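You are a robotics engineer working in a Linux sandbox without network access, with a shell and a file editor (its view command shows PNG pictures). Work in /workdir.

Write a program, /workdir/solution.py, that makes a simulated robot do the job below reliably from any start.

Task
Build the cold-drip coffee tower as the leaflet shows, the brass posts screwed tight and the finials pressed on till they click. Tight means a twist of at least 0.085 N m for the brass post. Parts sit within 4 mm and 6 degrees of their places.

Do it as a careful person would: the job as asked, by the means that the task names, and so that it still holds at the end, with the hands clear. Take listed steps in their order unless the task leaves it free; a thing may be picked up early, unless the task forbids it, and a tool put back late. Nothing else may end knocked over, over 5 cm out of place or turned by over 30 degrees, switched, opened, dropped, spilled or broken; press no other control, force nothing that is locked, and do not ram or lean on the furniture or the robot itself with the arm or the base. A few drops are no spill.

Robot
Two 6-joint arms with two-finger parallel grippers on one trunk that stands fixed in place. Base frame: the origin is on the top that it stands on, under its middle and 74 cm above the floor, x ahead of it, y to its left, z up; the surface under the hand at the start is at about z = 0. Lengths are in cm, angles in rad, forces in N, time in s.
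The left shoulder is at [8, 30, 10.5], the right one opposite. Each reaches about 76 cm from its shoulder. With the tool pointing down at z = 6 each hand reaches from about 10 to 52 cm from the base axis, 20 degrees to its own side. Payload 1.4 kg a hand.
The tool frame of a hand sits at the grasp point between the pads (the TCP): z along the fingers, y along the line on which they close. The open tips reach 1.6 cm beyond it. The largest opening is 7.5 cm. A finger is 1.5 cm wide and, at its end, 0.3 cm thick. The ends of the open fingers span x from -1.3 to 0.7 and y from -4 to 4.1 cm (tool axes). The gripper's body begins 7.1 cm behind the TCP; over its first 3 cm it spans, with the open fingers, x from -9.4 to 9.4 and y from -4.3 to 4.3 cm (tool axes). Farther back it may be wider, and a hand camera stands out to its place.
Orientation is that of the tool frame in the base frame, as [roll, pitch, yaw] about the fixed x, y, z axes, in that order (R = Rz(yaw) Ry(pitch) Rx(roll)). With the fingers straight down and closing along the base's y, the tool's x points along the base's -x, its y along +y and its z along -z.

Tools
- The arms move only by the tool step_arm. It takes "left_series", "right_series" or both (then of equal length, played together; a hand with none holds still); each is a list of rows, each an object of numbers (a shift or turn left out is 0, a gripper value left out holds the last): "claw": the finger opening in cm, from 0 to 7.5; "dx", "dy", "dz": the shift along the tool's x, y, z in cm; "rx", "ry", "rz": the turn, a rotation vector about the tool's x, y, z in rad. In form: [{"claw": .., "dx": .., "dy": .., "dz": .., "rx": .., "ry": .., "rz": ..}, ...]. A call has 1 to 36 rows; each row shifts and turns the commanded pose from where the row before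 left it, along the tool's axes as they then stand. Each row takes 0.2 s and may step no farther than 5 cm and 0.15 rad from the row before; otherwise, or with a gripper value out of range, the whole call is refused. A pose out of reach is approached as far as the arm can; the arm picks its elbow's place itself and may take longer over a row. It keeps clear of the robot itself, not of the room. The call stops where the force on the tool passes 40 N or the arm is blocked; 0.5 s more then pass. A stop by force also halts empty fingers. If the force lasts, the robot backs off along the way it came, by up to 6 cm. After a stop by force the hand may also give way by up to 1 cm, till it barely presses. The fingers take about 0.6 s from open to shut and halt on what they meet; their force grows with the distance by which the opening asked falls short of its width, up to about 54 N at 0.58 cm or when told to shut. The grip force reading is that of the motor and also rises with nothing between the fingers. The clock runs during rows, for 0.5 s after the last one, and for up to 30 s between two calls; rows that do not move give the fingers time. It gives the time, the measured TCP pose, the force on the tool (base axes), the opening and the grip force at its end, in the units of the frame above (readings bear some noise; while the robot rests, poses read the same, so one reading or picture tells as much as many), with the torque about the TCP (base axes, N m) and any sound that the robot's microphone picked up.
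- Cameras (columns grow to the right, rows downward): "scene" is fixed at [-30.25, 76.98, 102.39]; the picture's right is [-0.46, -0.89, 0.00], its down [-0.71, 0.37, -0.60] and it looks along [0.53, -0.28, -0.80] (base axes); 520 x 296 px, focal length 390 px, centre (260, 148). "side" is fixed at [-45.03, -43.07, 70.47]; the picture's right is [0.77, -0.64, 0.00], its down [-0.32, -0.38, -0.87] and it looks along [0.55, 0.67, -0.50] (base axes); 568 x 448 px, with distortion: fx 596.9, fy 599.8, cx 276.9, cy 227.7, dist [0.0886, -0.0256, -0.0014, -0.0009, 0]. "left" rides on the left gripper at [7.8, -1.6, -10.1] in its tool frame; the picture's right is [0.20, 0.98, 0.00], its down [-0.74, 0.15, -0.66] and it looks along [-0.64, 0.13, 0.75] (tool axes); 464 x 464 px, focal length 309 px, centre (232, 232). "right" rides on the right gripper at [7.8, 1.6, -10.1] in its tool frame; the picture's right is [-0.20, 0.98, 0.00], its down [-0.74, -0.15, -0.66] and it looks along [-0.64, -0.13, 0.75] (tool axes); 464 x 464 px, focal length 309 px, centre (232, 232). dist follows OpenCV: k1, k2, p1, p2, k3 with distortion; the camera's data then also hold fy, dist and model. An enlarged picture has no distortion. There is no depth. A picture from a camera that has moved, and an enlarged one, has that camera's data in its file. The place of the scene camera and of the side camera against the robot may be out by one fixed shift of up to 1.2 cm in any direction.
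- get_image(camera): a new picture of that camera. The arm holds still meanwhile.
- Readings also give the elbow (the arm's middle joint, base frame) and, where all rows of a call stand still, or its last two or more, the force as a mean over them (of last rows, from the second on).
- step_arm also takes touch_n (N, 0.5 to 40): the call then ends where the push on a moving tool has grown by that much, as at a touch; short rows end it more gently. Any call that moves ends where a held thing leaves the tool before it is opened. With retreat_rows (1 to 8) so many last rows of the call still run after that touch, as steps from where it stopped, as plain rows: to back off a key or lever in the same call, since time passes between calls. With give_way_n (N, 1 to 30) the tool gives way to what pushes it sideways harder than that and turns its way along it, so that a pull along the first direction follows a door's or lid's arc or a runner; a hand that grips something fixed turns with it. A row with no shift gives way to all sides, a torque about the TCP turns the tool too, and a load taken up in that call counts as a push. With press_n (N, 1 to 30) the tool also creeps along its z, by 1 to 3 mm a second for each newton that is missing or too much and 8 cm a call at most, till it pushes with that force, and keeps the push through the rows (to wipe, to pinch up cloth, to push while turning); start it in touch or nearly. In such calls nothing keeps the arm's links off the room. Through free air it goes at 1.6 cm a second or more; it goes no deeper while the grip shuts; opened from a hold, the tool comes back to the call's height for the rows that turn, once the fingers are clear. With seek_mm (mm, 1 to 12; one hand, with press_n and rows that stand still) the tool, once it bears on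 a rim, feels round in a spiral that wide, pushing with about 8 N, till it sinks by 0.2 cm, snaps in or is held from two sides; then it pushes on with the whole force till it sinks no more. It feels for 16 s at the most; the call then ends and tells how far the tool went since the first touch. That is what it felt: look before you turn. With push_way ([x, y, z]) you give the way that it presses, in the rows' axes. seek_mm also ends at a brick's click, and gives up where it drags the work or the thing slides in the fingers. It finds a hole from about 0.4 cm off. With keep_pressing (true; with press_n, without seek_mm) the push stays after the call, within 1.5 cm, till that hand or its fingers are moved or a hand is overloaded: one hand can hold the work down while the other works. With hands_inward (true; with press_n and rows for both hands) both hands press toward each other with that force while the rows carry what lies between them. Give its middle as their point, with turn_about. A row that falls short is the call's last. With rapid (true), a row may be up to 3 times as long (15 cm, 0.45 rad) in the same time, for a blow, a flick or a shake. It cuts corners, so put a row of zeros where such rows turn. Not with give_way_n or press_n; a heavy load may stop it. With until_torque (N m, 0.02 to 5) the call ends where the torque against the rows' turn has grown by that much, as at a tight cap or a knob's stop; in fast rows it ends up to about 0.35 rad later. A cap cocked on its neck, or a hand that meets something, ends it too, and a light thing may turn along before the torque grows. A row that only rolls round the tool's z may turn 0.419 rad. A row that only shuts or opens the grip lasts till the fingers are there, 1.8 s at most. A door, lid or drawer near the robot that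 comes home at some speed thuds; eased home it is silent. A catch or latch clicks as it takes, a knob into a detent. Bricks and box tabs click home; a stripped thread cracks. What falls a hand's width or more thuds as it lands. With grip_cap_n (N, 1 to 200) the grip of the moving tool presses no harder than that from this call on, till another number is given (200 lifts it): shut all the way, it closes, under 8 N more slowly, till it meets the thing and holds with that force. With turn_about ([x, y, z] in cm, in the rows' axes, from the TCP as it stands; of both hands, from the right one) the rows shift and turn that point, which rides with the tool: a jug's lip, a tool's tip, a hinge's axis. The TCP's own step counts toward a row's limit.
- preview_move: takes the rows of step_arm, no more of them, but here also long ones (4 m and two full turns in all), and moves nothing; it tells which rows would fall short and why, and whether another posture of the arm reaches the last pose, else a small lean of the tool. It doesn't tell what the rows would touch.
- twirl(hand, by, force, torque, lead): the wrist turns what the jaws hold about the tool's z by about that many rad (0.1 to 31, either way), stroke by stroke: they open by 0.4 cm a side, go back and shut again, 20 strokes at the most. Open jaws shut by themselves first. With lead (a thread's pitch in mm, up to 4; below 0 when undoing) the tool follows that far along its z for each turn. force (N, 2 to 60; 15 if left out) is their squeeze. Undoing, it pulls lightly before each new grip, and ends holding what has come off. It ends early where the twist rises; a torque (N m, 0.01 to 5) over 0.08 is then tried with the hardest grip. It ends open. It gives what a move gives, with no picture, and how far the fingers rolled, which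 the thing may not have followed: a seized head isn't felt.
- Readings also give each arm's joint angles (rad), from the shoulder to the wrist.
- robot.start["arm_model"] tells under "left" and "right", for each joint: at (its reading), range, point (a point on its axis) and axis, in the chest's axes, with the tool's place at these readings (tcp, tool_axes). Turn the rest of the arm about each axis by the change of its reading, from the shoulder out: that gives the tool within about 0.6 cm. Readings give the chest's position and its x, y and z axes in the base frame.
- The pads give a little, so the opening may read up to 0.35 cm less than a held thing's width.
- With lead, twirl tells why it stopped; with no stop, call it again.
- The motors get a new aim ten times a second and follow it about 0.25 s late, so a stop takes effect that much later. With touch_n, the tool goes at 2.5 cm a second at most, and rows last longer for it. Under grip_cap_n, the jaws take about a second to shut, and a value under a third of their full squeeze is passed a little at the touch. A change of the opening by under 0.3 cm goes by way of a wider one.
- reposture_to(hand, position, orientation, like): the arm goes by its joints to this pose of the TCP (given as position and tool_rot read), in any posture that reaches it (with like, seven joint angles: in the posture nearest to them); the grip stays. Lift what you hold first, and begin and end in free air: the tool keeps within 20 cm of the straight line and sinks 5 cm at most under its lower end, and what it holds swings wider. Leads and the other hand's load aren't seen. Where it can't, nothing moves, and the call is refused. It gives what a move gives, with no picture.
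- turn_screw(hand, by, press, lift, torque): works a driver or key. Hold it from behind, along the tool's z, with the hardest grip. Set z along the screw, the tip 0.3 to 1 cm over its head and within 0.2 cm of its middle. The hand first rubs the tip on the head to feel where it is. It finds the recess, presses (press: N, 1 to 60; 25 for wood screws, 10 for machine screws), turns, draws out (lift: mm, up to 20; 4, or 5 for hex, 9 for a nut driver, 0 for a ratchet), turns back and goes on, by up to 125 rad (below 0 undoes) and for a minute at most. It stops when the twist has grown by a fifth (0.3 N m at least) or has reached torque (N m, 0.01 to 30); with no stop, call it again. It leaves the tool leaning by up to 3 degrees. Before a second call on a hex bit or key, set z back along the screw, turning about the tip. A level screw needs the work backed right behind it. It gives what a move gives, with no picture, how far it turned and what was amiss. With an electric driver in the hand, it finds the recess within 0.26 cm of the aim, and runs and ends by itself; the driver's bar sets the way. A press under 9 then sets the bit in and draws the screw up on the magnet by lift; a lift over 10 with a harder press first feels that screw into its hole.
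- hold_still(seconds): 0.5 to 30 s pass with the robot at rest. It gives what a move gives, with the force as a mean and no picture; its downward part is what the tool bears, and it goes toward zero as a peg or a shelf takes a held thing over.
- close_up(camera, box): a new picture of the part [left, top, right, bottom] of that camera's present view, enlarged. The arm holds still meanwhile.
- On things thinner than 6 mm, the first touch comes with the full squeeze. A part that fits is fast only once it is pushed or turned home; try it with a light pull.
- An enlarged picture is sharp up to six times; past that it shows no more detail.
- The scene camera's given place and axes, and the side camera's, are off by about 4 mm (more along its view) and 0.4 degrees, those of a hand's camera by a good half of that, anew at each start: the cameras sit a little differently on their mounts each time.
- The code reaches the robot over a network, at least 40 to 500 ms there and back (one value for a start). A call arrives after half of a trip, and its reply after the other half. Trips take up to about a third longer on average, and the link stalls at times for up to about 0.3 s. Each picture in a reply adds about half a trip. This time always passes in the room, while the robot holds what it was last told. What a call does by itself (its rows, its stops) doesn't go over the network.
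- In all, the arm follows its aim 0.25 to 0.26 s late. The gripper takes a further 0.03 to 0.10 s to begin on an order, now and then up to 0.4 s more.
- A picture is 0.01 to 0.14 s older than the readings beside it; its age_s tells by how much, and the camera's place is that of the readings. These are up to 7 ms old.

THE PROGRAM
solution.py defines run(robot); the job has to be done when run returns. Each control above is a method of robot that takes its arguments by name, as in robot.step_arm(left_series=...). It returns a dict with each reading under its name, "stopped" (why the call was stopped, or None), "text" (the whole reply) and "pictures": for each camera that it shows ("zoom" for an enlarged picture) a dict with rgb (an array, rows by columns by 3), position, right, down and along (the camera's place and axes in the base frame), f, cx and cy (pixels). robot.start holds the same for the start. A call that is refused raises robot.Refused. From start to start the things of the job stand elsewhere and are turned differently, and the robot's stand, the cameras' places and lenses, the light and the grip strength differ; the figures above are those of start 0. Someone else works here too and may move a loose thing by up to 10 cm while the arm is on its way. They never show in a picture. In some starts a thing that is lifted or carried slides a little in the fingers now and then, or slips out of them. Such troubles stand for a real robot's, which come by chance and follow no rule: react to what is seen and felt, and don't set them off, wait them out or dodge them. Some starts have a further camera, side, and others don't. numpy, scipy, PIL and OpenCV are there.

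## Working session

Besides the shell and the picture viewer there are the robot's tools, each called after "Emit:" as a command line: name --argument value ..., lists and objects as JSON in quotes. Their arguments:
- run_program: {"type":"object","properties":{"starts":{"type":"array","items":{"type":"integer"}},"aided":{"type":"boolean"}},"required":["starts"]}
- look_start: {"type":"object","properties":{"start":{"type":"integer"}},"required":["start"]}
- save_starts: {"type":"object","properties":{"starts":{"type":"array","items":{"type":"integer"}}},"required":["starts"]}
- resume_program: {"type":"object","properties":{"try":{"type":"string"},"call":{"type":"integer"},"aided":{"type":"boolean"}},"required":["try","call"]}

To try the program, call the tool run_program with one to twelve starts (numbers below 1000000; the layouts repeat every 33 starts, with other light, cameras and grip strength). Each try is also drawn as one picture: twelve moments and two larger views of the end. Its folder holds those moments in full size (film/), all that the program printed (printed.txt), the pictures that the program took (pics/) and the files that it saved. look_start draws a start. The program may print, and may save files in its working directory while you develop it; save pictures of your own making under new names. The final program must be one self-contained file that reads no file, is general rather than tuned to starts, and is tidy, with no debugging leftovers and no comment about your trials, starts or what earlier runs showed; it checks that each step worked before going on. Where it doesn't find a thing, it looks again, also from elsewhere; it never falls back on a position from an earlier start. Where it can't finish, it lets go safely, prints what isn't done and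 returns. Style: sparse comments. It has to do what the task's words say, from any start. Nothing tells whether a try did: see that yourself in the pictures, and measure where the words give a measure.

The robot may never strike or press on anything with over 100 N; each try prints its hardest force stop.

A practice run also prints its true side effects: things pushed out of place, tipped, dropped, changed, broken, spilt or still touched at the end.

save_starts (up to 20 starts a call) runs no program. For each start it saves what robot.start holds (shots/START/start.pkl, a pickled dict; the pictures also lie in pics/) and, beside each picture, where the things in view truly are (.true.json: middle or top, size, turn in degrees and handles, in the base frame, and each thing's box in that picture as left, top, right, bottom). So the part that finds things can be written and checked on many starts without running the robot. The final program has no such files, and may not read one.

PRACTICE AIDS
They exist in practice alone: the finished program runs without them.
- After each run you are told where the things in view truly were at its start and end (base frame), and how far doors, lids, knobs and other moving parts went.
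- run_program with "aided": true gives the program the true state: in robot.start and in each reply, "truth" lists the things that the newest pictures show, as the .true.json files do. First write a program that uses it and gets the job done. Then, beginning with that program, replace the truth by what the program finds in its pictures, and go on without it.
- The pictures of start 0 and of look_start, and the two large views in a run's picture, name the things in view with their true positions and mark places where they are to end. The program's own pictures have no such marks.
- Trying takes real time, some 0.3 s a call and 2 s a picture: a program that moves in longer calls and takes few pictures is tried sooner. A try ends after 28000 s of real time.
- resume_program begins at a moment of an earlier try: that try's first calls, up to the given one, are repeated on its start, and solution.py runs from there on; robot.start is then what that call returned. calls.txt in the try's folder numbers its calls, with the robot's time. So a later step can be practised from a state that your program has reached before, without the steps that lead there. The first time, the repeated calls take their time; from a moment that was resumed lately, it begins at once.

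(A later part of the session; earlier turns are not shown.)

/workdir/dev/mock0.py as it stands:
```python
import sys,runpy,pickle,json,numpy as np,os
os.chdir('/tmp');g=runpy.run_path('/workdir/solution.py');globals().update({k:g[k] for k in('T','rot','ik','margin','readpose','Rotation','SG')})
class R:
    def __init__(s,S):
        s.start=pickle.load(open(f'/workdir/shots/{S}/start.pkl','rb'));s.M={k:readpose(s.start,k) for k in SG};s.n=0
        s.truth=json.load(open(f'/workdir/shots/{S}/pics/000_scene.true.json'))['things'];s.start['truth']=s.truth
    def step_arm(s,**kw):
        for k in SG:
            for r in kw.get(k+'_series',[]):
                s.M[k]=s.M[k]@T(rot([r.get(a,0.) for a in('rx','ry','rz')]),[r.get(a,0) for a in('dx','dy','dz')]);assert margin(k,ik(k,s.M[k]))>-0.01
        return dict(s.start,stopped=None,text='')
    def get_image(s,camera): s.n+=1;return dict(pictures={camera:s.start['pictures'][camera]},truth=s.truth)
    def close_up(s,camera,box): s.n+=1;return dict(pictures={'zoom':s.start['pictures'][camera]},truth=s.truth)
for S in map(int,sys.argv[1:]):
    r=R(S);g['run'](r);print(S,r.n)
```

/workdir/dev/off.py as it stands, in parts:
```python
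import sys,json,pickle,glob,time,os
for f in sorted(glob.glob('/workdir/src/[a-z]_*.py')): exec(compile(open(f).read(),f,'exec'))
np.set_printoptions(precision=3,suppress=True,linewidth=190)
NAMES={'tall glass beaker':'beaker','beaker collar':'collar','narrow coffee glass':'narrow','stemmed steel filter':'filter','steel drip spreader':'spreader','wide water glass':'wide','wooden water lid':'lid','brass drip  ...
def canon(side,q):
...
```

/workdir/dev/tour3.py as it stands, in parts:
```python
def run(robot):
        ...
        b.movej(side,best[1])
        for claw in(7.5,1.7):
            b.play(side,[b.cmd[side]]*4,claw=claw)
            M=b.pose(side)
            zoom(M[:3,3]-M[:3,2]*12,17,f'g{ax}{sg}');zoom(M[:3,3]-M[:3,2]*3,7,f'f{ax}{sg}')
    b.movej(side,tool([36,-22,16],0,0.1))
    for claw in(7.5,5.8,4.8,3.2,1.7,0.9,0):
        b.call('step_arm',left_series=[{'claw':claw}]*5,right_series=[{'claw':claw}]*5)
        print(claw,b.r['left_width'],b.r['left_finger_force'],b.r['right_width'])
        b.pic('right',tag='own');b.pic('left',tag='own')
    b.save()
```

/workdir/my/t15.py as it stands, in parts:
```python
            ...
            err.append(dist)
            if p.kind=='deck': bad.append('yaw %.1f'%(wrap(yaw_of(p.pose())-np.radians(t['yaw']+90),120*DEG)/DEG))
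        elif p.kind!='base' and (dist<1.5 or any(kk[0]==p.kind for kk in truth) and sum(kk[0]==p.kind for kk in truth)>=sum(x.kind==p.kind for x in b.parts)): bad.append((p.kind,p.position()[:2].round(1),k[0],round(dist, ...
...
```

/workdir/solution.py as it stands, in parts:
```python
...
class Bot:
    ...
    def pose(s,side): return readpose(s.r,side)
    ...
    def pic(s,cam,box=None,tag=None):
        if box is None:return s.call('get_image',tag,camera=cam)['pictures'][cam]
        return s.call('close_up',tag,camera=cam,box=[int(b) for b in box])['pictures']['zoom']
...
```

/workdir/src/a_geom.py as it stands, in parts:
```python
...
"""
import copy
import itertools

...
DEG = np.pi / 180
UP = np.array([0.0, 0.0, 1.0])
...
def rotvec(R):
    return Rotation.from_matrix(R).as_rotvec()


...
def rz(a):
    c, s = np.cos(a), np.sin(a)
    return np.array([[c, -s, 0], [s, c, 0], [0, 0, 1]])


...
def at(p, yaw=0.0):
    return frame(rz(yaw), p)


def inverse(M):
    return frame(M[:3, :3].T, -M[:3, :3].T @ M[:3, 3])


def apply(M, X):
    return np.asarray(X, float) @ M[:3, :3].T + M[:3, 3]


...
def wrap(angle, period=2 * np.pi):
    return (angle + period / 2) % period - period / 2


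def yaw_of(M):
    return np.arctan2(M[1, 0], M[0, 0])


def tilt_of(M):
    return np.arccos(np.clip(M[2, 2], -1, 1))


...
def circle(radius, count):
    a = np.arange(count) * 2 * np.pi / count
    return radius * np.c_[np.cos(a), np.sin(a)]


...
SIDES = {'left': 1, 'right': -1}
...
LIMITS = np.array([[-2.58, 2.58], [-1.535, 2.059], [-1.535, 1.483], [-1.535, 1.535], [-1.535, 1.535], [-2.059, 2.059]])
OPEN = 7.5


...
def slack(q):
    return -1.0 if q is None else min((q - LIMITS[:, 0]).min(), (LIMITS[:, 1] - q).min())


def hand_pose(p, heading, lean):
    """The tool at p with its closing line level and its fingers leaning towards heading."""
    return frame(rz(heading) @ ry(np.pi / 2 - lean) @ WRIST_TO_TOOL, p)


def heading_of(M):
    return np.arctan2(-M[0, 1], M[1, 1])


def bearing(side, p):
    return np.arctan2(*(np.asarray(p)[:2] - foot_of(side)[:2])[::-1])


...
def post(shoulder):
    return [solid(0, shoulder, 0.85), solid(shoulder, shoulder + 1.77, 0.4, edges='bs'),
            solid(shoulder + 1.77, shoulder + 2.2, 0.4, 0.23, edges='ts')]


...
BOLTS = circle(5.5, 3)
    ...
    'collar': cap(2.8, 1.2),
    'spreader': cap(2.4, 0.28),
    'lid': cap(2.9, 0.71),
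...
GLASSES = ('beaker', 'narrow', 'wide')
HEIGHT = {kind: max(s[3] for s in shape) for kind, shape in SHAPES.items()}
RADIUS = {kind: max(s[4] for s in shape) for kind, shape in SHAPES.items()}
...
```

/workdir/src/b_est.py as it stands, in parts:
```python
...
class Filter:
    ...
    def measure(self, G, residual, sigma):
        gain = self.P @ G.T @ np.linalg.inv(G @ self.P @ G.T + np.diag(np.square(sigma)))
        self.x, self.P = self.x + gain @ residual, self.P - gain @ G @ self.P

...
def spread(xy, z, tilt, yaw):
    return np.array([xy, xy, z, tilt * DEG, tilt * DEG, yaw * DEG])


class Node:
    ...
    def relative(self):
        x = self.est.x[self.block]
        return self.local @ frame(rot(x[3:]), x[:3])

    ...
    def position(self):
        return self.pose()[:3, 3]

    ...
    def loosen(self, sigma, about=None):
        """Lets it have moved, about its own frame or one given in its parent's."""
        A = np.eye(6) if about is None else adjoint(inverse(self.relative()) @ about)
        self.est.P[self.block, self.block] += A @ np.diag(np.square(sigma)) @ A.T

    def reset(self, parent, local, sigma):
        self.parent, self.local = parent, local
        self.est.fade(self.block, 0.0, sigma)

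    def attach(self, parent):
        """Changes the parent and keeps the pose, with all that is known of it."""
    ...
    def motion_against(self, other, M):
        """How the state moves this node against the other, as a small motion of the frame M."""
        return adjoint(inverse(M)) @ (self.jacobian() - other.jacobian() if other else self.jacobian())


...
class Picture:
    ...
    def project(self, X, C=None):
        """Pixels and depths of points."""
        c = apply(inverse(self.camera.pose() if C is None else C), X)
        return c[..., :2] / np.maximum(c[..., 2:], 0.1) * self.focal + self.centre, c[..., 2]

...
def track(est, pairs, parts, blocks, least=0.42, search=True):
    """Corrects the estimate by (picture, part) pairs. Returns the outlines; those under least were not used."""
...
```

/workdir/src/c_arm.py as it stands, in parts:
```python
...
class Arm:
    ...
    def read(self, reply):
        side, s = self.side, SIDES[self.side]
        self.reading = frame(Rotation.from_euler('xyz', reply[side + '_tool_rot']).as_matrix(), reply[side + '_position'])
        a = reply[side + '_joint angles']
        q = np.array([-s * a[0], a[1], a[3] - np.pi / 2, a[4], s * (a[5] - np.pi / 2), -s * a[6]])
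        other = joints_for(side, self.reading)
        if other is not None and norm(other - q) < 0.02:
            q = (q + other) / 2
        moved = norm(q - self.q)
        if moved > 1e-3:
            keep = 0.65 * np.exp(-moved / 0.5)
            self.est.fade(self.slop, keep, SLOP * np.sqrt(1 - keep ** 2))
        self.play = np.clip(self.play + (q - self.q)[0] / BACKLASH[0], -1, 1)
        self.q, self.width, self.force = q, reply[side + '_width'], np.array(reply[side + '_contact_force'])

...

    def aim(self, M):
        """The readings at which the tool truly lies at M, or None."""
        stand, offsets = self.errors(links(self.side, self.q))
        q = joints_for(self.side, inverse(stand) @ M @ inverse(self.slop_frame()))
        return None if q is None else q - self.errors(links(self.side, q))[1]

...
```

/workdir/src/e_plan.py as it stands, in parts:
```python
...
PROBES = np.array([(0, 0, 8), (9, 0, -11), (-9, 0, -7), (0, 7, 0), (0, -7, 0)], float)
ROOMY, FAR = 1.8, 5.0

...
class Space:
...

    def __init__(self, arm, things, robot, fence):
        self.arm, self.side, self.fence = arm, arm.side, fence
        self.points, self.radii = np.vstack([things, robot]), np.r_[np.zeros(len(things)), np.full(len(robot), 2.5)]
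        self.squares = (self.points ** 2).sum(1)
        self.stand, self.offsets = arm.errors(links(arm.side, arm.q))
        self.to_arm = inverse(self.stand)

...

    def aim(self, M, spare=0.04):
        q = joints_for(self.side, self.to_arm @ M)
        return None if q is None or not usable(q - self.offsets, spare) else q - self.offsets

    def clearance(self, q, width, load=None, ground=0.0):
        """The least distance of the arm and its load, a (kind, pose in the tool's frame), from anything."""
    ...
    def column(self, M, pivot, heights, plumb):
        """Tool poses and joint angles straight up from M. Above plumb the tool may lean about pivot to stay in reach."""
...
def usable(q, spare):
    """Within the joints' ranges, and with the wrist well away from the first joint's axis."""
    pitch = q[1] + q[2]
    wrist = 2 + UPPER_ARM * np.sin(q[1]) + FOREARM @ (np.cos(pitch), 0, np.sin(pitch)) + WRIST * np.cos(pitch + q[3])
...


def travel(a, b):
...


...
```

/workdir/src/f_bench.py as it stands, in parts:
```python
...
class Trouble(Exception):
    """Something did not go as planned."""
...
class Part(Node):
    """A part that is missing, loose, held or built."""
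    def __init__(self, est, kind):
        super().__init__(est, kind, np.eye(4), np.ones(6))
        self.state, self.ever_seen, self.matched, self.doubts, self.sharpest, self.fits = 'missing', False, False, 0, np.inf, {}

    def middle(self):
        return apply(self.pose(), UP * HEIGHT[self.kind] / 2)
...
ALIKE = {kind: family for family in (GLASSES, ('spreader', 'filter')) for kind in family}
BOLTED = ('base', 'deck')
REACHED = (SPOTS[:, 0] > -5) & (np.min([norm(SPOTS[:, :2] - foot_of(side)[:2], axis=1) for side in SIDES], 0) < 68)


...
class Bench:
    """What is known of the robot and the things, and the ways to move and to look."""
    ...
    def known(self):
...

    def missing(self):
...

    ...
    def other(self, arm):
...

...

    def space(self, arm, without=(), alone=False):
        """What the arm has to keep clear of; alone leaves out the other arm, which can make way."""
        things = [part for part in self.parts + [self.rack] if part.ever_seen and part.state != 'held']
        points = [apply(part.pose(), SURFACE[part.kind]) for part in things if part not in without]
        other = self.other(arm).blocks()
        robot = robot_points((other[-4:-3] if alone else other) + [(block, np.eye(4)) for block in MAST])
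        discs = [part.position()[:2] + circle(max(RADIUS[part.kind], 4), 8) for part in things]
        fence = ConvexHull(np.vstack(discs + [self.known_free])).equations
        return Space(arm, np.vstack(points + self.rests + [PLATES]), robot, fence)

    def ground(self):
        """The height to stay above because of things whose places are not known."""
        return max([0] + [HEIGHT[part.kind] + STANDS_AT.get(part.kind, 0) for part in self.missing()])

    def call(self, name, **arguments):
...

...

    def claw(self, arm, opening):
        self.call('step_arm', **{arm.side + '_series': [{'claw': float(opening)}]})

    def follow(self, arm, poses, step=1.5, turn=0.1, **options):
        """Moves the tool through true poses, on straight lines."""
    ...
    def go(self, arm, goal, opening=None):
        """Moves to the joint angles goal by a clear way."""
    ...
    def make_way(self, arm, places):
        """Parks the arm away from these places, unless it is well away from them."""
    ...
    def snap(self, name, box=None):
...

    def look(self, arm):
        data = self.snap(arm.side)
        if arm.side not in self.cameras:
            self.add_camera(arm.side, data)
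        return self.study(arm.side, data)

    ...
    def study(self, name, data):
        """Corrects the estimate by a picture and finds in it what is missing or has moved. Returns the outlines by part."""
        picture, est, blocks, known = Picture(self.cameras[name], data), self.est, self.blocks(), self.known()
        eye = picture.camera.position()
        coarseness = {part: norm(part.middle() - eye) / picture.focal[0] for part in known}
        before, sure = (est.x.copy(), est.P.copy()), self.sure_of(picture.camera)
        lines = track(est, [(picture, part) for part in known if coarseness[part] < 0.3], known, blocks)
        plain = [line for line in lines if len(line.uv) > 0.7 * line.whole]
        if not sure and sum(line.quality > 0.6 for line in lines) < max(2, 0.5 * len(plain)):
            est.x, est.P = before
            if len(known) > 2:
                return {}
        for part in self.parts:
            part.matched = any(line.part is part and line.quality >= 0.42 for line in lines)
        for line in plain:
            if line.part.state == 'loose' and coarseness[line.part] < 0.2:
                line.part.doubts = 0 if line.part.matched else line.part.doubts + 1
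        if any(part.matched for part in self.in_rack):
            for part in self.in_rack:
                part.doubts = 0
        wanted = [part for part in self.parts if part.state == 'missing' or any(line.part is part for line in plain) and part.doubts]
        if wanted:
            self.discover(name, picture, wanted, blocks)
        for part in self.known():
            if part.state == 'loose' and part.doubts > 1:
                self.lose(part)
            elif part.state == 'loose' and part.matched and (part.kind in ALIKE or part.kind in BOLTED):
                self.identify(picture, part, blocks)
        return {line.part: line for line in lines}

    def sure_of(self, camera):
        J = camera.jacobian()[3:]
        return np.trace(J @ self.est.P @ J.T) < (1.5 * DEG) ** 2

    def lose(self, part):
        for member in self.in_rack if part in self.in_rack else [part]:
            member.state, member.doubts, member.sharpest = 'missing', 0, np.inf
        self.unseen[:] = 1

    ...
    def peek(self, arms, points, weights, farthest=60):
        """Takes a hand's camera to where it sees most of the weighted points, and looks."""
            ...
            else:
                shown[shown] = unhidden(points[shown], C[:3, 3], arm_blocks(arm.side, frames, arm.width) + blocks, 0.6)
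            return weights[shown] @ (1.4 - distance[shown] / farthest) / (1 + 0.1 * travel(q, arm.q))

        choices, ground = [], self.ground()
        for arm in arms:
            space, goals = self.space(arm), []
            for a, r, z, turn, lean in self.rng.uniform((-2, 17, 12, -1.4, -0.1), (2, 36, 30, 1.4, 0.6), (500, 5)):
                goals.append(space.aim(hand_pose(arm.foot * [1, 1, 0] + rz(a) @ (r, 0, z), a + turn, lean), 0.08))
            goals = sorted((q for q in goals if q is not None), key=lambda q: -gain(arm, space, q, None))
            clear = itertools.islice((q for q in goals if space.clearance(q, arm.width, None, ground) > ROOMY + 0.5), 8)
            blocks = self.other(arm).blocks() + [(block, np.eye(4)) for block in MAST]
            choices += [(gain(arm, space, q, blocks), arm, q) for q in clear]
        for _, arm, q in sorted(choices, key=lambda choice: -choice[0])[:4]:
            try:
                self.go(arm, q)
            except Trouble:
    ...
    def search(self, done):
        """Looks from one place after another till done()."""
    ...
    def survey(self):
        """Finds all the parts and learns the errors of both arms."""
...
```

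View /workdir/start0/pics/000_side.png

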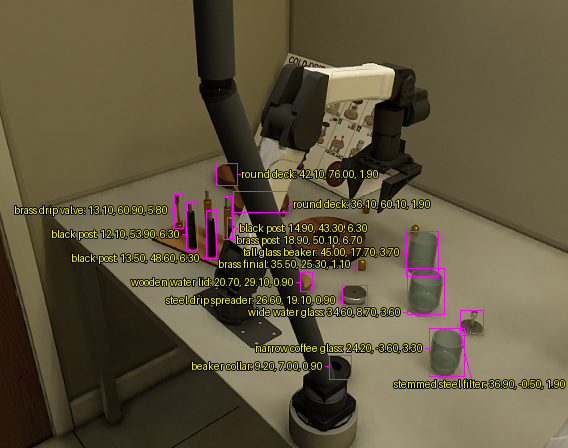

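View /workdir/my/leaf.png

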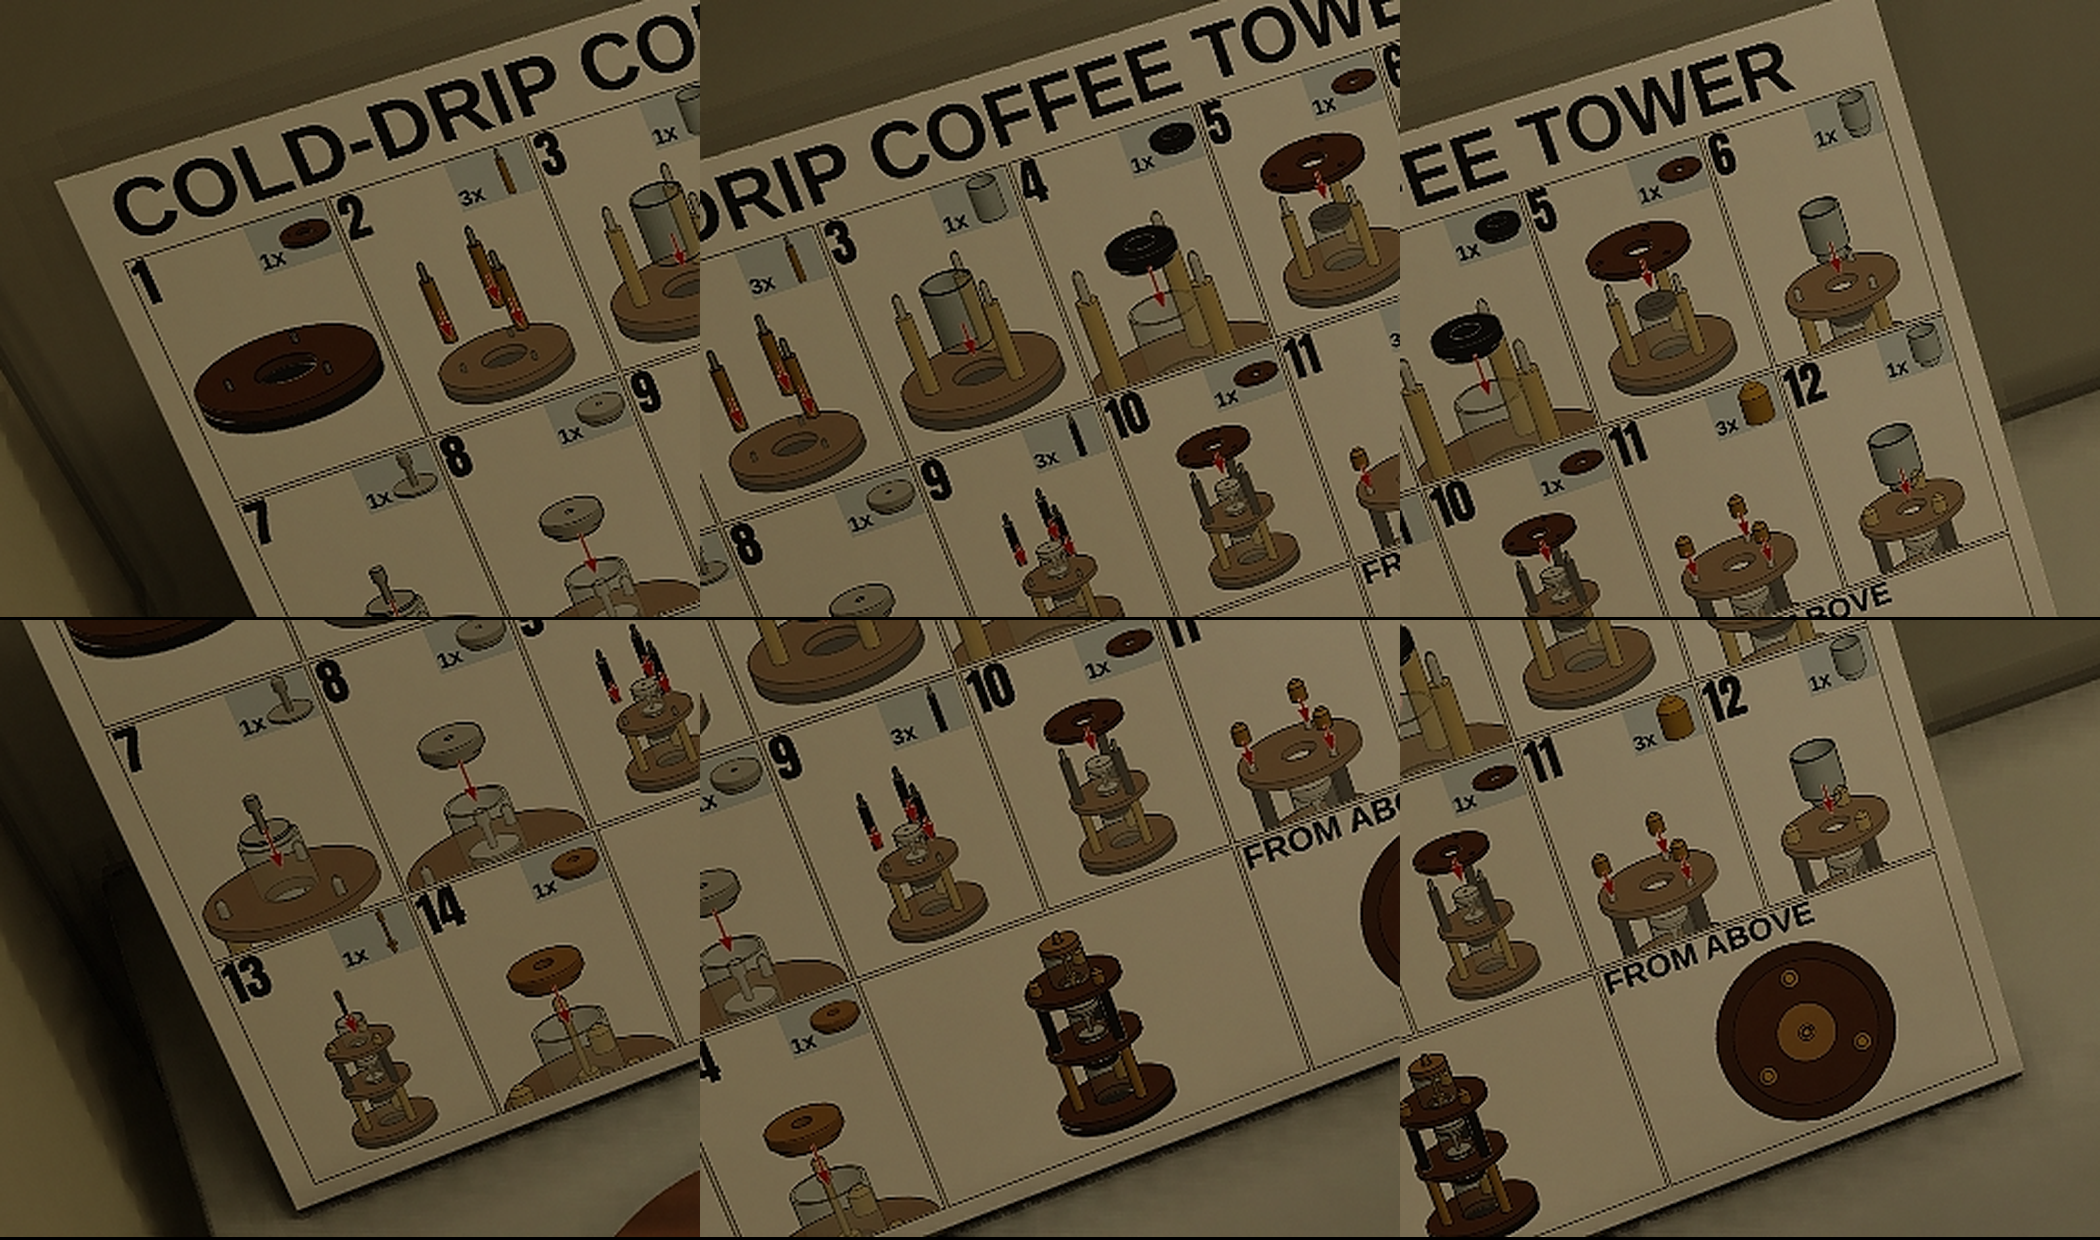

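```bash
cd /workdir; cat dev/base.py; cat dev/exp3.py | head -80; ls runs; cat runs/016*/printed.txt | tail -5
```

```text
import numpy as np, pickle, time, cv2
from scipy.spatial.transform import Rotation
np.set_printoptions(precision=3,suppress=True,linewidth=170)
def rot(v): return cv2.Rodrigues(np.asarray(v,float).reshape(3))[0]
def logr(R): return Rotation.from_matrix(R).as_rotvec()
def rx(a): c,s=np.cos(a),np.sin(a); return np.array([[1,0,0],[0,c,-s],[0,s,c]])
def ry(a): c,s=np.cos(a),np.sin(a); return np.array([[c,0,s],[0,1,0],[-s,0,c]])
def rz(a): c,s=np.cos(a),np.sin(a); return np.array([[c,-s,0],[s,c,0],[0,0,1]])
def T(R=np.eye(3),p=(0,0,0)):
    M=np.eye(4);M[:3,:3]=R;M[:3,3]=p;return M
def inv(M): return T(M[:3,:3].T,-M[:3,:3].T@M[:3,3])
R0=np.array([[0,0,1.],[0,1,0],[-1,0,0]])
SG={'left':1,'right':-1}
L1=26.4;L2=np.hypot(24.5,6);B2=np.arctan2(6,24.5)
def canon(side,q):
    s=SG[side];return np.array([-s*q[0],q[1],q[3]-np.pi/2,q[4],s*(q[5]-np.pi/2),-s*q[6]])
LIM={'left':np.array([[-3.019,2.583],[-1.535,2.059],[-1.535,1.483],[-1.535,1.535],[-1.535,1.535],[-2.059,2.059]])}
LIM['right']=LIM['left'].copy();LIM['right'][0]=[-2.583,3.019]
def fk(side,a,full=False):
    R=rz(a[0]);p=np.array([6,30*SG[side],10.5])+R@[2,0,0];P=[p]
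    R=R@ry(a[1]);p=p+R@[0,0,L1];P.append(p)
    R=R@ry(a[2]);p=p+R@[24.5,0,6];P.append(p)
    R=R@ry(a[3]);p=p+R@[7.4,0,0];P.append(p)
    R=R@rz(a[4])@rx(a[5])@R0;p=p+R@[4.4,0,16.63]
    return (T(R,p),np.array(P)) if full else T(R,p)
def ik(side,M):
    R=M[:3,:3];w=M[:3,3]-R@[4.4,0,16.63]-[6,30*SG[side],10.5]
    a0=np.arctan2(w[1],w[0]);N=rz(-a0)@R@R0.T
    a4=np.arcsin(np.clip(N[1,0],-1,1));ph=np.arctan2(-N[2,0],N[0,0]);a5=np.arctan2(-N[1,2],N[1,1])
    u=np.hypot(w[0],w[1])-2-7.4*np.cos(ph);v=w[2]+7.4*np.sin(ph);d=np.hypot(u,v)
    c=(L1**2+d*d-L2**2)/(2*L1*d)
    if abs(c)>1:return None
    a1=np.arctan2(u,v)-np.arccos(c)
    e=np.arctan2(-(v-L1*np.cos(a1)),u-L1*np.sin(a1))+B2
    return np.array([a0,a1,e-a1,ph-e,a4,a5])
def margin(side,a): return -9 if a is None else min((a-LIM[side][:,0]).min(),(LIM[side][:,1]-a).min())
def tool(p,head,pitch,roll=0):
    return T(rz(head)@ry(np.pi/2-pitch)@rx(roll)@R0,p)
def radial(side,p): return np.arctan2(p[1]-30*SG[side],p[0]-6)
def readpose(r,side): return T(Rotation.from_euler('xyz',r[side+'_tool_rot']).as_matrix(),r[side+'_position'])
def campose(p): return T(np.array([p['right'],p['down'],p['along']]).T,p['position'])
class Bot:
    def __init__(s,robot):
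        s.robot=robot;s.r=robot.start;s.n=0;s.log=[];s.cmd={k:readpose(s.r,k) for k in SG};s.truth=robot.start.get('truth')
    def call(s,name,tag=None,**kw):
        r=getattr(s.robot,name)(**kw);s.n+=1
        if 'left_position' in r:s.r=r
        s.truth=r.get('truth')
        e={k:v for k,v in r.items() if k!='pictures'};e['pics']={k:{a:b for a,b in v.items() if a!='rgb'} for k,v in r.get('pictures',{}).items()}
        s.log.append(dict(n=s.n,name=name,tag=tag,kw=kw,r=e,last={k:v for k,v in s.r.items() if k not in('pictures','truth','text')},cmd=dict(s.cmd)))
        return r
    def save(s): pickle.dump(s.log,open('log.pkl','wb'))
    def pose(s,side): return readpose(s.r,side)
    def q(s,side): return canon(side,s.r[side+'_joint angles'])
    def rows(s,side,poses,claw=None):
        out=[];A=s.cmd[side]
        for B in poses:
            D=inv(A)@B;w=logr(D[:3,:3]);A=B
            row=dict(zip(('dx','dy','dz','rx','ry','rz'),map(float,[*D[:3,3],*w])))
            if claw is not None:row['claw']=claw
            out.append(row)
        s.cmd[side]=A
        return out
    def play(s,side,poses,claw=None,**kw):
        for i in range(0,len(poses),36):
            r=s.call('step_arm',**{side+'_series':s.rows(side,poses[i:i+36],claw)},**kw)
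            if r['stopped'] or 'out of reach' in r['text']:
                print('STOP',r['stopped'],[l for l in r['text'].split('\n') if 'reach' in l]);s.cmd[side]=s.pose(side);break
        return r
    def path(s,f,step=3.5,turn=0.13):
        u=np.linspace(0,1,41);Ps=[f(x) for x in u]
        c=np.r_[0,np.cumsum([max(np.linalg.norm(B[:3,3]-A[:3,3])/step,np.linalg.norm(logr(A[:3,:3].T@B[:3,:3]))/turn,1e-9) for A,B in zip(Ps,Ps[1:])])]
        n=int(np.ceil(c[-1]));w=np.r_[0.5,np.ones(max(n-1,0)),0.5,0.2] if c[-1]>0.6 else np.ones(1)
        return [f(x) for x in np.interp(np.cumsum(w)/w.sum()*c[-1],c,u)]
    def movej(s,side,M,claw=None,**kw):
        a=ik(side,s.cmd[side]);b=ik(side,M)
        assert margin(side,b)>0,(b,M)
        return s.play(side,s.path(lambda u:fk(side,a+(b-a)*u)),claw,**kw)
    def movel(s,side,M,claw=None,step=3.0,**kw):
        A=s.cmd[side];w=logr(A[:3,:3].T@M[:3,:3])
        return s.play(side,s.path(lambda u:T(A[:3,:3]@rot(w*u),A[:3,3]+(M[:3,3]-A[:3,3])*u),step),claw,**kw)
    def err(s,side):
        A=s.cmd[side];B=s.pose(side)
        return np.r_[B[:3,3]-A[:3,3],np.degrees(logr(B[:3,:3]@A[:3,:3].T))]
    def pic(s,cam,box=None,tag=None):
        if box is None:return s.call('get_image',tag,camera=cam)['pictures'][cam]
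        return s.call('close_up',tag,camera=cam,box=[int(b) for b in box])['pictures']['zoom']
def proj(p,X):
    c=(np.asarray(X,float)-p['position'])@np.array([p['right'],p['down'],p['along']]).T
    return c[...,:2]/c[...,2:]*p['f']+[p['cx'],p['cy']]
def run(robot):
    b=start(robot,'011_start0',82);s='left'
    S=np.array([36.47-2.75,37.05-4.76,3.55])
    def see():
        zoom(b,'side',S+[0,0,3],5);print('   ',tt(near(b,S,'brass post')))
    def sh(r): print(r['time_s'],r['left_position'],r['left_tool_rot'][2],r['left_wrist_torque'],r['stopped'],[l for l in r['text'].split('\n') if not l.startswith(('right','left','chest','time'))])
    for k in range(8):
        r=b.call('step_arm',left_series=[{'rz':0.2}]*10,until_torque=0.12);sh(r);see()
        if r['stopped']: break
        r=b.call('step_arm',left_series=[{'claw':2.6}]*3+[{'rz':-0.4}]*5+[{}]+[{'claw':0}]*3)
    for tq in(0.12,0.2,0.3,0.45,0.7,1.0):
        a=b.q(s)[5];n=int(abs(b.r['left_joint angles'][6]+1.0)/0.1)
        print('roll',b.r['left_joint angles'][6])
        r=b.call('step_arm',left_series=[{'claw':2.6}]*3+[{'rz':-0.3}]*2+[{}]+[{'claw':0}]*4);sh(r)
        r=b.call('step_arm',left_series=[{'rz':0.04}]*20,until_torque=tq);print('TQ',tq);sh(r);see()
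    b.save()
003_start1
004_start0
005_start0
006_start0
007_start0
007_start14
007_start26
008_start0
009_start0
009_start1
009_start11
009_start12
009_start2
009_start3
009_start4
009_start5
009_start6
009_start7
009_start8
009_start9
010_start0
011_start0
012_start0
013_start1
013_start12
013_start2
013_start6
013_start7
013_start9
014_start1
014_start13
014_start15
014_start19
014_start21
014_start23
014_start27
014_start3
014_start30
014_start4
014_start6
014_start7
015_start1
015_start13
015_start17
015_start19
015_start21
015_start23
015_start27
015_start3
015_start30
015_start4
015_start6
015_start7
016_start0
```

```bash
cd /workdir; cat > src/g_grip.py <<'EOF'


# ---------------------------------------------------------------- grips and places

# the height of the fingertips over the part's bottom, and its width between them
GRIPS = {
    'brass': (6.6, 1.7), 'black': (6.4, 1.7), 'valve': (7.55, 0.98), 'finial': (0.45, 1.8), 'filter': (2.85, 1.08),
    'collar': (0.8, 5.6), 'spreader': (0.8, 4.8), 'lid': (0.8, 5.8), 'beaker': (6.2, 5.6), 'narrow': (3.7, 4.8),
    'wide': (4.3, 5.8), 'deck': (0.15, 5.2),
}
# heights over the seat: where the part enters something, where it is let go, where it is free; and how far the fingers open
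SEATS = {
    'brass': ([1.15], 0.33, 7.0, 1.6), 'beaker': ([1.15], 0, 14.0, 0.9), 'collar': ([0.7], 0, 7.3, 0.9),
    'deck': ([2.2], 0, 4.2, 2.0), 'narrow': ([1.55], 0, 4.6, 1.6), 'filter': ([4.8], 0.8, 6.6, 0.6),
    'spreader': ([0.7], 0, 2.8, 1.4), 'black': ([1.2], 0, 6.0, 1.4), 'finial': ([1.2], 0.2, 3.3, 1.4),
    'wide': ([1.75], 0, 5.0, 1.4), 'valve': ([1.7], 0, 7.9, 1.4), 'lid': ([3.2, 0.7], 0, 4.8, 1.4),
}
TIPS = [(-0.6, 0, 1.6), (0.7, 0, 1.6)]
LEANS = np.array([-8, 0, 4, 10, 16, 22, 28, 34, 40, 45, 50, 56]) * DEG
HEADINGS = np.arange(0, 360, 6) * DEG
HOVER = 0.45


def grip_of(kind, lean, side=0):
    """The tool's pose in the frame of the part. A deck is held by its rim and its middle hole, on either side."""
    M = hand_pose((0, 0, 0), 0, lean)
    return at((-apply(M, PINCH)[0], 4.5 * side, GRIPS[kind][0] - apply(M, TIPS)[:, 2].min())) @ M


def grips_of(kind):
    if kind == 'deck':
        return [(lean, grip_of(kind, lean, side)) for lean in LEANS[1:] for side in (1, -1)]
    return [(lean, grip_of(kind, lean)) for lean in LEANS]


class Place:
    """Where a part rests, given in a parent's frame, and the way up from there."""

    def __init__(self, kind, parent, offset, way=None):
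        self.kind, self.parent, self.offset = kind, parent, np.array(offset, float)
        self.entries, self.floor, self.top, gap = self.way = way or SEATS[kind]
        self.opening, self.plumb = min(GRIPS[kind][1] + gap, OPEN), self.entries[0] + HOVER + 0.1

    def point(self):
        M = self.parent.pose() if self.parent else np.eye(4)
        return np.r_[apply(M, self.offset + UP * self.entries[-1])[:2], apply(M, self.offset)[2]]

    def heights(self):
        stages = np.linspace(self.floor, self.plumb, int(self.plumb / 2) + 2), np.linspace(self.plumb, self.top, int(self.top / 2) + 2)
        return np.r_[stages[0], stages[1][1:]]


def open_way(kind, z, depth):
    """The way up from a place that is not on the tower."""
    return [depth], 0, max(CRUISE + ROOMY - z, HEIGHT[kind] - GRIPS[kind][0] + ROOMY), 2.4


def place_of(part):
    return Place(part.kind, part, (0, 0, 0), part.way or open_way(part.kind, part.position()[2], 1.7 if part.parent else 0.3))


class Station:
    """One way for a hand to hold a part at a place and to rise from it."""

    def __init__(self, space, place, heading, grip, point=None):
        self.space, self.arm, self.place, self.heading, self.grip = space, space.arm, place, heading, grip
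        point, self.heights = place.point() if point is None else point, place.heights()
        M = at(point, heading - heading_of(grip)) @ grip
        self.way, self.cost = space.column(M, point, self.heights, place.plumb), np.inf
        if self.way:
            self.poses, self.top = [pose for pose, _ in self.way], self.way[-1][1]
            q = self.way[0][1]
            self.cost = (5 * max(0.2 - slack(q), 0) + 0.25 * (q[4] ** 2 + q[5] ** 2) + (norm((point - self.arm.foot)[:2]) / 50) ** 2
                         + norm(rotvec(M[:3, :3].T @ self.poses[-1][:3, :3])))

    @functools.cached_property
    def price(self):
        """The cost, with that of passing close to things."""
        rooms = []
        for height, (_, q) in zip(self.heights, self.way or []):
            load = (self.place.kind, inverse(self.grip)) if height > self.place.plumb + 0.5 else None
            rooms.append(self.space.clearance(q, self.place.opening, load))
            if rooms[-1] < 0.1:
                return np.inf
        short = np.maximum(1.4 - np.array(rooms or [0]), 0) ** 2
        return self.cost + 2 * short.mean() + 2 * short.max()


def stations(space, place, grip, headings):
    """Those that are in reach, by their number among the headings."""
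    point = place.point()
    facing = np.abs(wrap(headings - bearing(space.side, point))) < 2.3
    found = {k: Station(space, place, headings[k], grip, point) for k in np.flatnonzero(facing)}
    return {k: station for k, station in found.items() if station.way}


def cheapest(options):
    """Of (extra cost, stations) options, the stations that cost least in all, or None."""
    best, least = None, np.inf
    for bound, extra, chosen in sorted(((extra + sum(s.cost for s in chosen), extra, chosen) for extra, chosen in options),
                                       key=lambda option: option[0]):
        if bound >= least:
            break
        for station in chosen[::-1]:
            bound += station.price - station.cost
            if bound >= least:
                break
        else:
            best, least = chosen, bound
    return best
EOF
cat > src/h_job.py <<'EOF'


# ---------------------------------------------------------------- the job

class Builder(Bench):
    def __init__(self, robot):
        super().__init__(robot)
        self.setbacks = 0

    def whim(self):
        """A random cost, so that what has failed is tried in another way."""
        return 0.4 * self.setbacks * self.rng.random()

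    def built(self, kind):
        return [part for part in self.parts if part.kind == kind and part.state == 'built']

    def holder(self):
        return next((arm for arm in self.arms.values() if arm.load), None)

    # -------- planning

    def plan(self, sources, place, arms):
        """The stations at which one hand takes a part from one of the sources and sets it down at place."""
        options, kind = [], place.kind
        for arm in arms:
            there = self.space(arm, [source.parent for source in sources if source.parent and source.parent.way], True)
            heres = [self.space(arm, [source.parent], True) for source in sources]
            for lean, grip in grips_of(kind):
                ends = stations(there, place, grip, yaw_of(self.base.pose()) + HEADINGS)
                extra = 0.5 * ((lean - 22 * DEG) / (25 * DEG)) ** 2 + self.whim()
                for source, here in zip(sources, heres) if ends else []:
                    yaw = yaw_of(source.parent.pose()) if source.parent else 0
                    for i, start in stations(here, source, grip, yaw + HEADINGS).items():
                        whim = self.whim()
                        options += [(extra + whim, (start, end)) for j, end in ends.items()
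                                    if kind != 'deck' or not place.parent or not source.parent or (i - j) % (len(HEADINGS) // 3) == 0]
        return cheapest(options)

    def free_places(self, kind, arms):
        """Clear places on the table, those first that suit these arms best."""
        space = self.space(arms[0], alone=True)
        spots = SPOTS[REACHED] * [1, 1, 0]
        room = np.array([(norm((space.points - spot)[:, :2], axis=1) - space.radii)[space.points[:, 2] < 20].min() for spot in spots])
        inside = (spots[:, :2] @ space.fence[:, :2].T + space.fence[:, 2]).max(1) < 2 - RADIUS[kind]
        cost = sum(((norm((spots - arm.foot)[:, :2], axis=1) - 30) / 12) ** 2 for arm in arms) - np.minimum(room - RADIUS[kind], 7) / 2
        order = [k for k in np.argsort(cost) if inside[k] and room[k] > RADIUS[kind] + 2]
        return [Place(kind, None, spots[k], open_way(kind, 0, 0.3)) for k in order[:14]]

    def plan_relay(self, sources, seat):
        """The first leg by way of a place on the table, where no one grip serves."""
        arms = list(self.arms.values())
        for place in self.free_places(seat.kind, arms):
            if (first := self.plan(sources, place, arms)) and self.plan([place], seat, arms):
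                return first
        raise Trouble(f'no way to carry the {seat.kind}')

    def plan_delivery(self, arm, place):
        grip, yaw = inverse(arm.load.relative()), yaw_of(self.base.pose())
        headings = yaw + (heading_of(grip) + np.arange(3) * 120 * DEG if place.kind == 'deck' and place.parent else HEADINGS)
        best = cheapest([(self.whim(), [end]) for end in stations(self.space(arm, alone=True), place, grip, headings).values()])
        return best and best[0]

    # -------- taking

    def approach(self, station):
        arm = station.arm
        self.make_way(self.other(arm), [station.place.point(), arm.position(), station.poses[-1][:3, 3]])
        self.go(arm, station.top, None if arm.load else station.place.opening)

    def rise(self, arm, place):
        """Lifts the hand out of the column over a place."""
        lowest = apply(arm.pose(), TIPS)[:, 2].min() - GRIPS[place.kind][0]
        pivot = np.r_[place.point()[:2], lowest]
        done = lowest - place.point()[2]
        space = self.space(arm, spare=0.0)
        for top in np.arange(place.top - done, 0.3, -1.0):
            way = space.column(arm.pose(), pivot, np.linspace(0, top, int(top) + 2)[1:], place.plumb - done - 0.3)
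            if way:
                self.follow(arm, [pose for pose, _ in way], step=2.0)
                return

    def reach_round(self, station):
        """Brings the open fingers round the part, once it is seen to be where it was thought."""
        arm, part, point = station.arm, station.place.parent, station.place.point()
        self.approach(station)
        self.look(arm)
        if not part.matched:
            self.doubt(part)
            raise Trouble(f'the {part.kind} is not where it was')
        station = Station(self.space(arm, [part], spare=0.02), station.place, station.heading, station.grip)
        if part.kind != station.place.kind or norm(part.position() - point) > 1.5 or station.price == np.inf:
            raise Trouble(f'the {station.place.kind} has to be taken in another way')
        try:
            self.follow(arm, station.poses[::-1], step=1.8, rest=1)
        except Blocked:
            self.rise(arm, station.place)
            raise

    def take(self, station):
        arm, place, part = station.arm, station.place, station.place.parent
        self.reach_round(station)
        self.claw(arm, 0, 25 if part.kind in GLASSES else 200)
        if not -0.5 < arm.width - GRIPS[part.kind][1] < 0.35:
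            self.claw(arm, place.opening)
            self.rise(arm, place)
            self.doubt(part)
            raise Trouble(f'the fingers missed the {part.kind}')
        place = Place(part.kind, None, place.point(), place.way)
        if part.kind == 'deck' and 1 < part.position()[2] < 2:
            self.rests.append(np.c_[part.position()[:2] + np.vstack([circle(r, 12) for r in (1.5, 3.5, 5.5)]), np.full(36, 1.4)])
        self.in_rack.pop(part, None)
        part.attach(arm)
        part.loosen([0.07, 0.3, 0.07, 1 * DEG, 1 * DEG, 1 * DEG], at(PINCH))
        middle = apply(part.relative(), station.grip[:3, 3] * [0, 0, 1])
        if part.kind != 'deck':
            self.est.measure(part.motion_against(arm, arm.pose() @ at(middle))[1:2], [-middle[1]], [0.05])
        arm.load, part.state, part.width, part.way = part, 'held', arm.width, None
        self.rise(arm, place)

    # -------- setting down

    def hold_pose(self, station, height, shift=(0, 0), turn=0.0):
        """The pose of the tool at which its load is upright at that height over the place."""
        place, grip = station.place, inverse(station.arm.load.relative())
        yaw = station.heading - heading_of(grip)
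        if place.kind == 'deck' and place.parent:
            yaw += wrap(yaw_of(self.base.pose()) - yaw, 120 * DEG)
        return at(place.point() + (*shift, height), yaw + turn) @ grip

    def height_over(self, station):
        return (station.arm.load.position() - station.place.point())[2]

    def look_closely(self, arm, part, place):
        radius = RADIUS[part.kind] + 1.5
        ring = np.c_[circle(radius, 8), np.zeros(8)]
        return self.look(arm, np.vstack([ring + part.position() + UP * min(HEIGHT[part.kind], 4), ring + place.point()]))

    def line_up(self, station, height, shift):
        arm, part = station.arm, station.arm.load
        for attempt in range(4):
            self.follow(arm, [self.hold_pose(station, height, shift)], step=1.0, rest=1)
            self.look_closely(arm, part, station.place)
            self.see_load(arm)
            wanted = self.hold_pose(station, height, shift) @ part.relative()
            points = np.c_[BOLTS, np.zeros(3)] if part.kind == 'deck' else np.zeros((1, 3))
            miss = apply(wanted, points) - apply(part.pose(), points)
            if norm(miss[:, :2], axis=1).max() < 0.07 + 0.02 * attempt + 0.04 * (len(points) > 1) and tilt_of(part.pose()) < 1.5 * DEG:
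                return

    def see_load(self, arm):
        if not arm.load.matched:
            arm.load.loosen(SLIDE, at(PINCH))
            self.look(arm)
            if not arm.load.matched:
                raise Trouble(f'the {arm.load.kind} is not seen in the fingers')

    def lower(self, station, floor, shift):
        """Lowers the load by short pushes. Tells whether it got down to that height."""
        while (height := self.height_over(station)) > floor + 0.25:
            goal = max(min(height - 0.9, self.next_entry(station, height) - 0.7), floor - 0.12)
            self.follow(station.arm, [self.hold_pose(station, goal, shift)], step=0.5, free=False, rest=1)
            if self.height_over(station) > goal + 0.38:
                return False
        return True

    def next_entry(self, station, height):
        return max([entry for entry in station.place.entries if height - 0.8 < entry < height], default=height)

    def wiggle(self, station, shift):
        """Turns and circles the load a little while it is pressed on lightly."""
        height, turn = self.height_over(station) - 0.4, {'deck': 0.015, 'beaker': 0.04, 'collar': 0.04}.get(station.place.kind, 0.12)
        poses = [self.hold_pose(station, height, shift + 0.22 * np.array([np.cos(a), np.sin(a)]), turn * np.sin(2 * a))
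                 for a in np.arange(13) * np.pi / 4]
        self.follow(station.arm, poses + [self.hold_pose(station, height, shift)], step=0.2, turn=0.07, free=False, rest=1)

    def insert(self, station):
        entries, floor = station.place.entries, station.place.floor
        for entry, below in zip(entries, [entry + HOVER for entry in entries[1:]] + [floor]):
            for shift in np.vstack([np.zeros((2, 2)), circle(0.14, 4)[[0, 2, 1, 3]] @ rz(station.heading)[:2, :2].T]):
                self.line_up(station, entry + HOVER, shift)
                if self.lower(station, below, shift):
                    break
                self.wiggle(station, shift)
                if self.lower(station, below, shift):
                    break
            else:
                raise Trouble(f'the {station.place.kind} does not go in')

    def press_home(self, station, since):
        for depth in np.arange(0.3, 2.0, 0.3):
            if 'click' in self.heard[since:]:
                return
            self.follow(station.arm, [self.hold_pose(station, -depth)], step=0.4, free=False, rest=1, touch_n=None)
        if 'click' not in self.heard[since:]:
            raise Trouble('the finial did not click')

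    def set_down(self, station):
        arm, place, part = station.arm, station.place, station.arm.load
        self.approach(station)
        self.look(arm)
        self.see_load(arm)
        if place.parent and not any(other.matched for other in self.parts if other.state == 'built'):
            self.find_tower(arm)
            raise Trouble('the tower is not where it was')
        station = Station(self.space(arm, spare=0.02), place, station.heading, inverse(part.relative()))
        if not station.way:
            raise Trouble(f'the {part.kind} has to be set down in another way')
        since = len(self.heard)
        try:
            above = [pose for pose, height in zip(station.poses, station.heights) if height > place.plumb + 0.01]
            self.follow(arm, above[::-1], step=1.8)
            if place.parent:
                self.insert(station)
            else:
                self.line_up(station, HOVER + 0.3, (0, 0))
                self.lower(station, -0.05, (0, 0))
            if part.kind == 'finial' and place.parent:
                self.press_home(station, since)
                self.follow(arm, [self.hold_pose(station, 0)], step=0.5, free=False)
            yaw = yaw_of(part.pose())
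            self.claw(arm, place.opening)
            arm.load, part.state = None, 'loose'
            if place.parent:
                self.base.loosen(spread(0.03, 0, 0, 0.2))
                part.way = place.way
                part.reset(place.parent, at(place.offset, yaw - yaw_of(place.parent.pose())), spread(0.15, 0.35, 2.5, 1))
            else:
                part.reset(None, at(place.offset, yaw), spread(0.2, 0.03, 0.3, 1.5))
        finally:
            self.rise(arm, place)
        return part

    def find_tower(self, arm):
        self.base.loosen(spread(4, 0, 0, 8))
        for _ in range(3):
            self.look(arm)
            if self.base.matched:
                return
            self.peek([arm], self.base.middle()[None], np.ones(1), 50)

    def confirm(self, arm, part, place, height=0.0):
        """Checks by sight that a part sits in its place."""
        for attempt in range(3):
            if attempt:
                self.peek([arm], part.middle()[None], np.ones(1), 40)
            else:
                self.look(arm)
            M = part.relative()
            miss = M[:3, 3] - place.offset - UP * height
            if part.matched and part.parent is place.parent and norm(miss[:2]) < 0.36 and abs(miss[2]) < 0.3 and tilt_of(M) < 4 * DEG:
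                return
        if part.state == 'built':
            part.state = 'loose'
        if not part.matched:
            self.lose(part)
        raise Trouble(f'the {part.kind} does not sit in its place')

    def settle(self, part, place, slack_):
        """Takes into the estimate that a part rests in its place."""
        M = part.relative()
        miss = np.r_[M[:3, 3] - place.offset, np.cross(UP, M[:3, 2])[:2]]
        G = part.motion_against(place.parent, place.parent.pose() @ at(M[:3, 3]))[:5]
        self.est.measure(G, -miss, spread(slack_, 0.05, 0.4, 0)[:5])

    # -------- screwing

    def plan_strokes(self, post):
        """The grip that can turn the post farthest, as its stations in the order of tightening."""
        best, least, place = None, np.inf, place_of(post)
        for arm in self.arms.values():
            space = self.space(arm, [post], True)
            for lean in LEANS[1:8]:
                run, extra = [], 1.5 * lean + self.whim() + 0.2 * travel(arm.q, arm.q)
                headings = bearing(arm.side, place.point()) + np.arange(120, -121, -10) * DEG
                for heading in headings if extra - 3.6 < least else []:
                    station = Station(space, place, heading, grip_of('brass', lean))
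                    fits = station.way and slack(station.way[0][1]) > 0.1 and space.clearance(station.way[0][1], 3.3) > 0.8
                    run = run + [station] if fits else []
                    cost = extra - min(len(run) * 10 * DEG, 3.6) + norm((place.point() - arm.foot)[:2]) / 50
                    if len(run) > 4 and cost < least and run[0].price < np.inf:
                        best, least = run, cost
        if not best:
            raise Trouble('no way to turn the brass post')
        return best

    def tighten(self, post):
        """Turns the post stroke by stroke till it stops the hand twice running."""
        run = self.plan_strokes(post)
        arm, place, grip = run[0].arm, run[0].place, run[0].grip
        self.reach_round(run[0])
        point, stops = place.point(), 0
        try:
            for _ in range(int(45 / (run[0].heading - run[-1].heading)) + 3):
                self.claw(arm, 0, 200)
                if arm.width < 1.2:
                    raise Trouble('the fingers missed the brass post')
                before = heading_of(arm.pose())
                poses = [at(point - UP * 0.12, station.heading) @ grip for station in run[1:]]
                stopped = self.follow(arm, poses, 4, 0.06 if stops else 0.135, free=False, until_torque=0.16 if stops else 0.12)
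                turned = (before - heading_of(arm.pose()) + 0.5) % (2 * np.pi) - 0.5
                post.turned += turned
                stops = 0 if not stopped else stops + 1 if turned < 0.6 else 1
                self.claw(arm, place.opening)
                if stops > 1 and post.turned > 14 or stops > 4:
                    return arm
                back = [station for station in run if station.heading > before - turned + wrap(run[0].heading - before) + run[0].heading - before - wrap(run[0].heading - before)]
                self.follow(arm, [at(point, station.heading) @ grip for station in back[::-1] or run[:1]], 4, 0.135)
            raise Trouble('the brass post does not get tight')
        finally:
            if arm.width < place.opening - 0.5:
                self.claw(arm, place.opening)
            self.rise(arm, place)

    # -------- the steps

    def put_aside(self, arm):
        for place in self.free_places(arm.load.kind, [arm]):
            if station := self.plan_delivery(arm, place):
                return self.set_down(station)
        raise Trouble(f'no place to put the {arm.load.kind} down')

    def fetch(self, seat):
        """Gets a part for the seat into a hand that can set it there."""
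        def loose():
            return [part for part in self.parts if part.kind == seat.kind and part.state == 'loose']

        for _ in range(3):
            self.search(lambda: loose() and not any(part.ever_seen and part.kind == seat.kind for part in self.missing()))
            sources = [place_of(part) for part in [part for part in loose() if part.way] or loose()]
            start, end = self.plan(sources, seat, self.arms.values()) or self.plan_relay(sources, seat)
            self.take(start)
            if end.place is seat:
                return
            self.set_down(self.plan_delivery(start.arm, end.place) or end)
        raise Trouble(f'no way to carry the {seat.kind}')

    def fit(self, seat):
        """Carries out one step of the leaflet, with new attempts where something goes wrong."""
        self.setbacks, part = 0, None
        while True:
            try:
                if not part or part.state != 'built':
                    if not self.holder():
                        self.fetch(seat)
                    arm = self.holder()
                    station = self.plan_delivery(arm, seat)
                    if not station or self.setbacks % 4 == 3 and seat.kind != 'valve':
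                        self.put_aside(arm)
                        raise Trouble(f'the {seat.kind} has to be taken anew')
                    part = self.set_down(station)
                    part.state = 'built'
                    self.confirm(arm, part, seat, 0.3 if part.kind == 'brass' else 0)
                if part.kind == 'brass':
                    arm = self.tighten(part)
                    part.loosen(spread(0.03, 0.3, 0.5, 0))
                    self.base.loosen(spread(0.1, 0, 0, 1))
                    self.confirm(arm, part, seat)
                self.settle(part, seat, 0.02 if part.kind == 'brass' else 0.1)
                return
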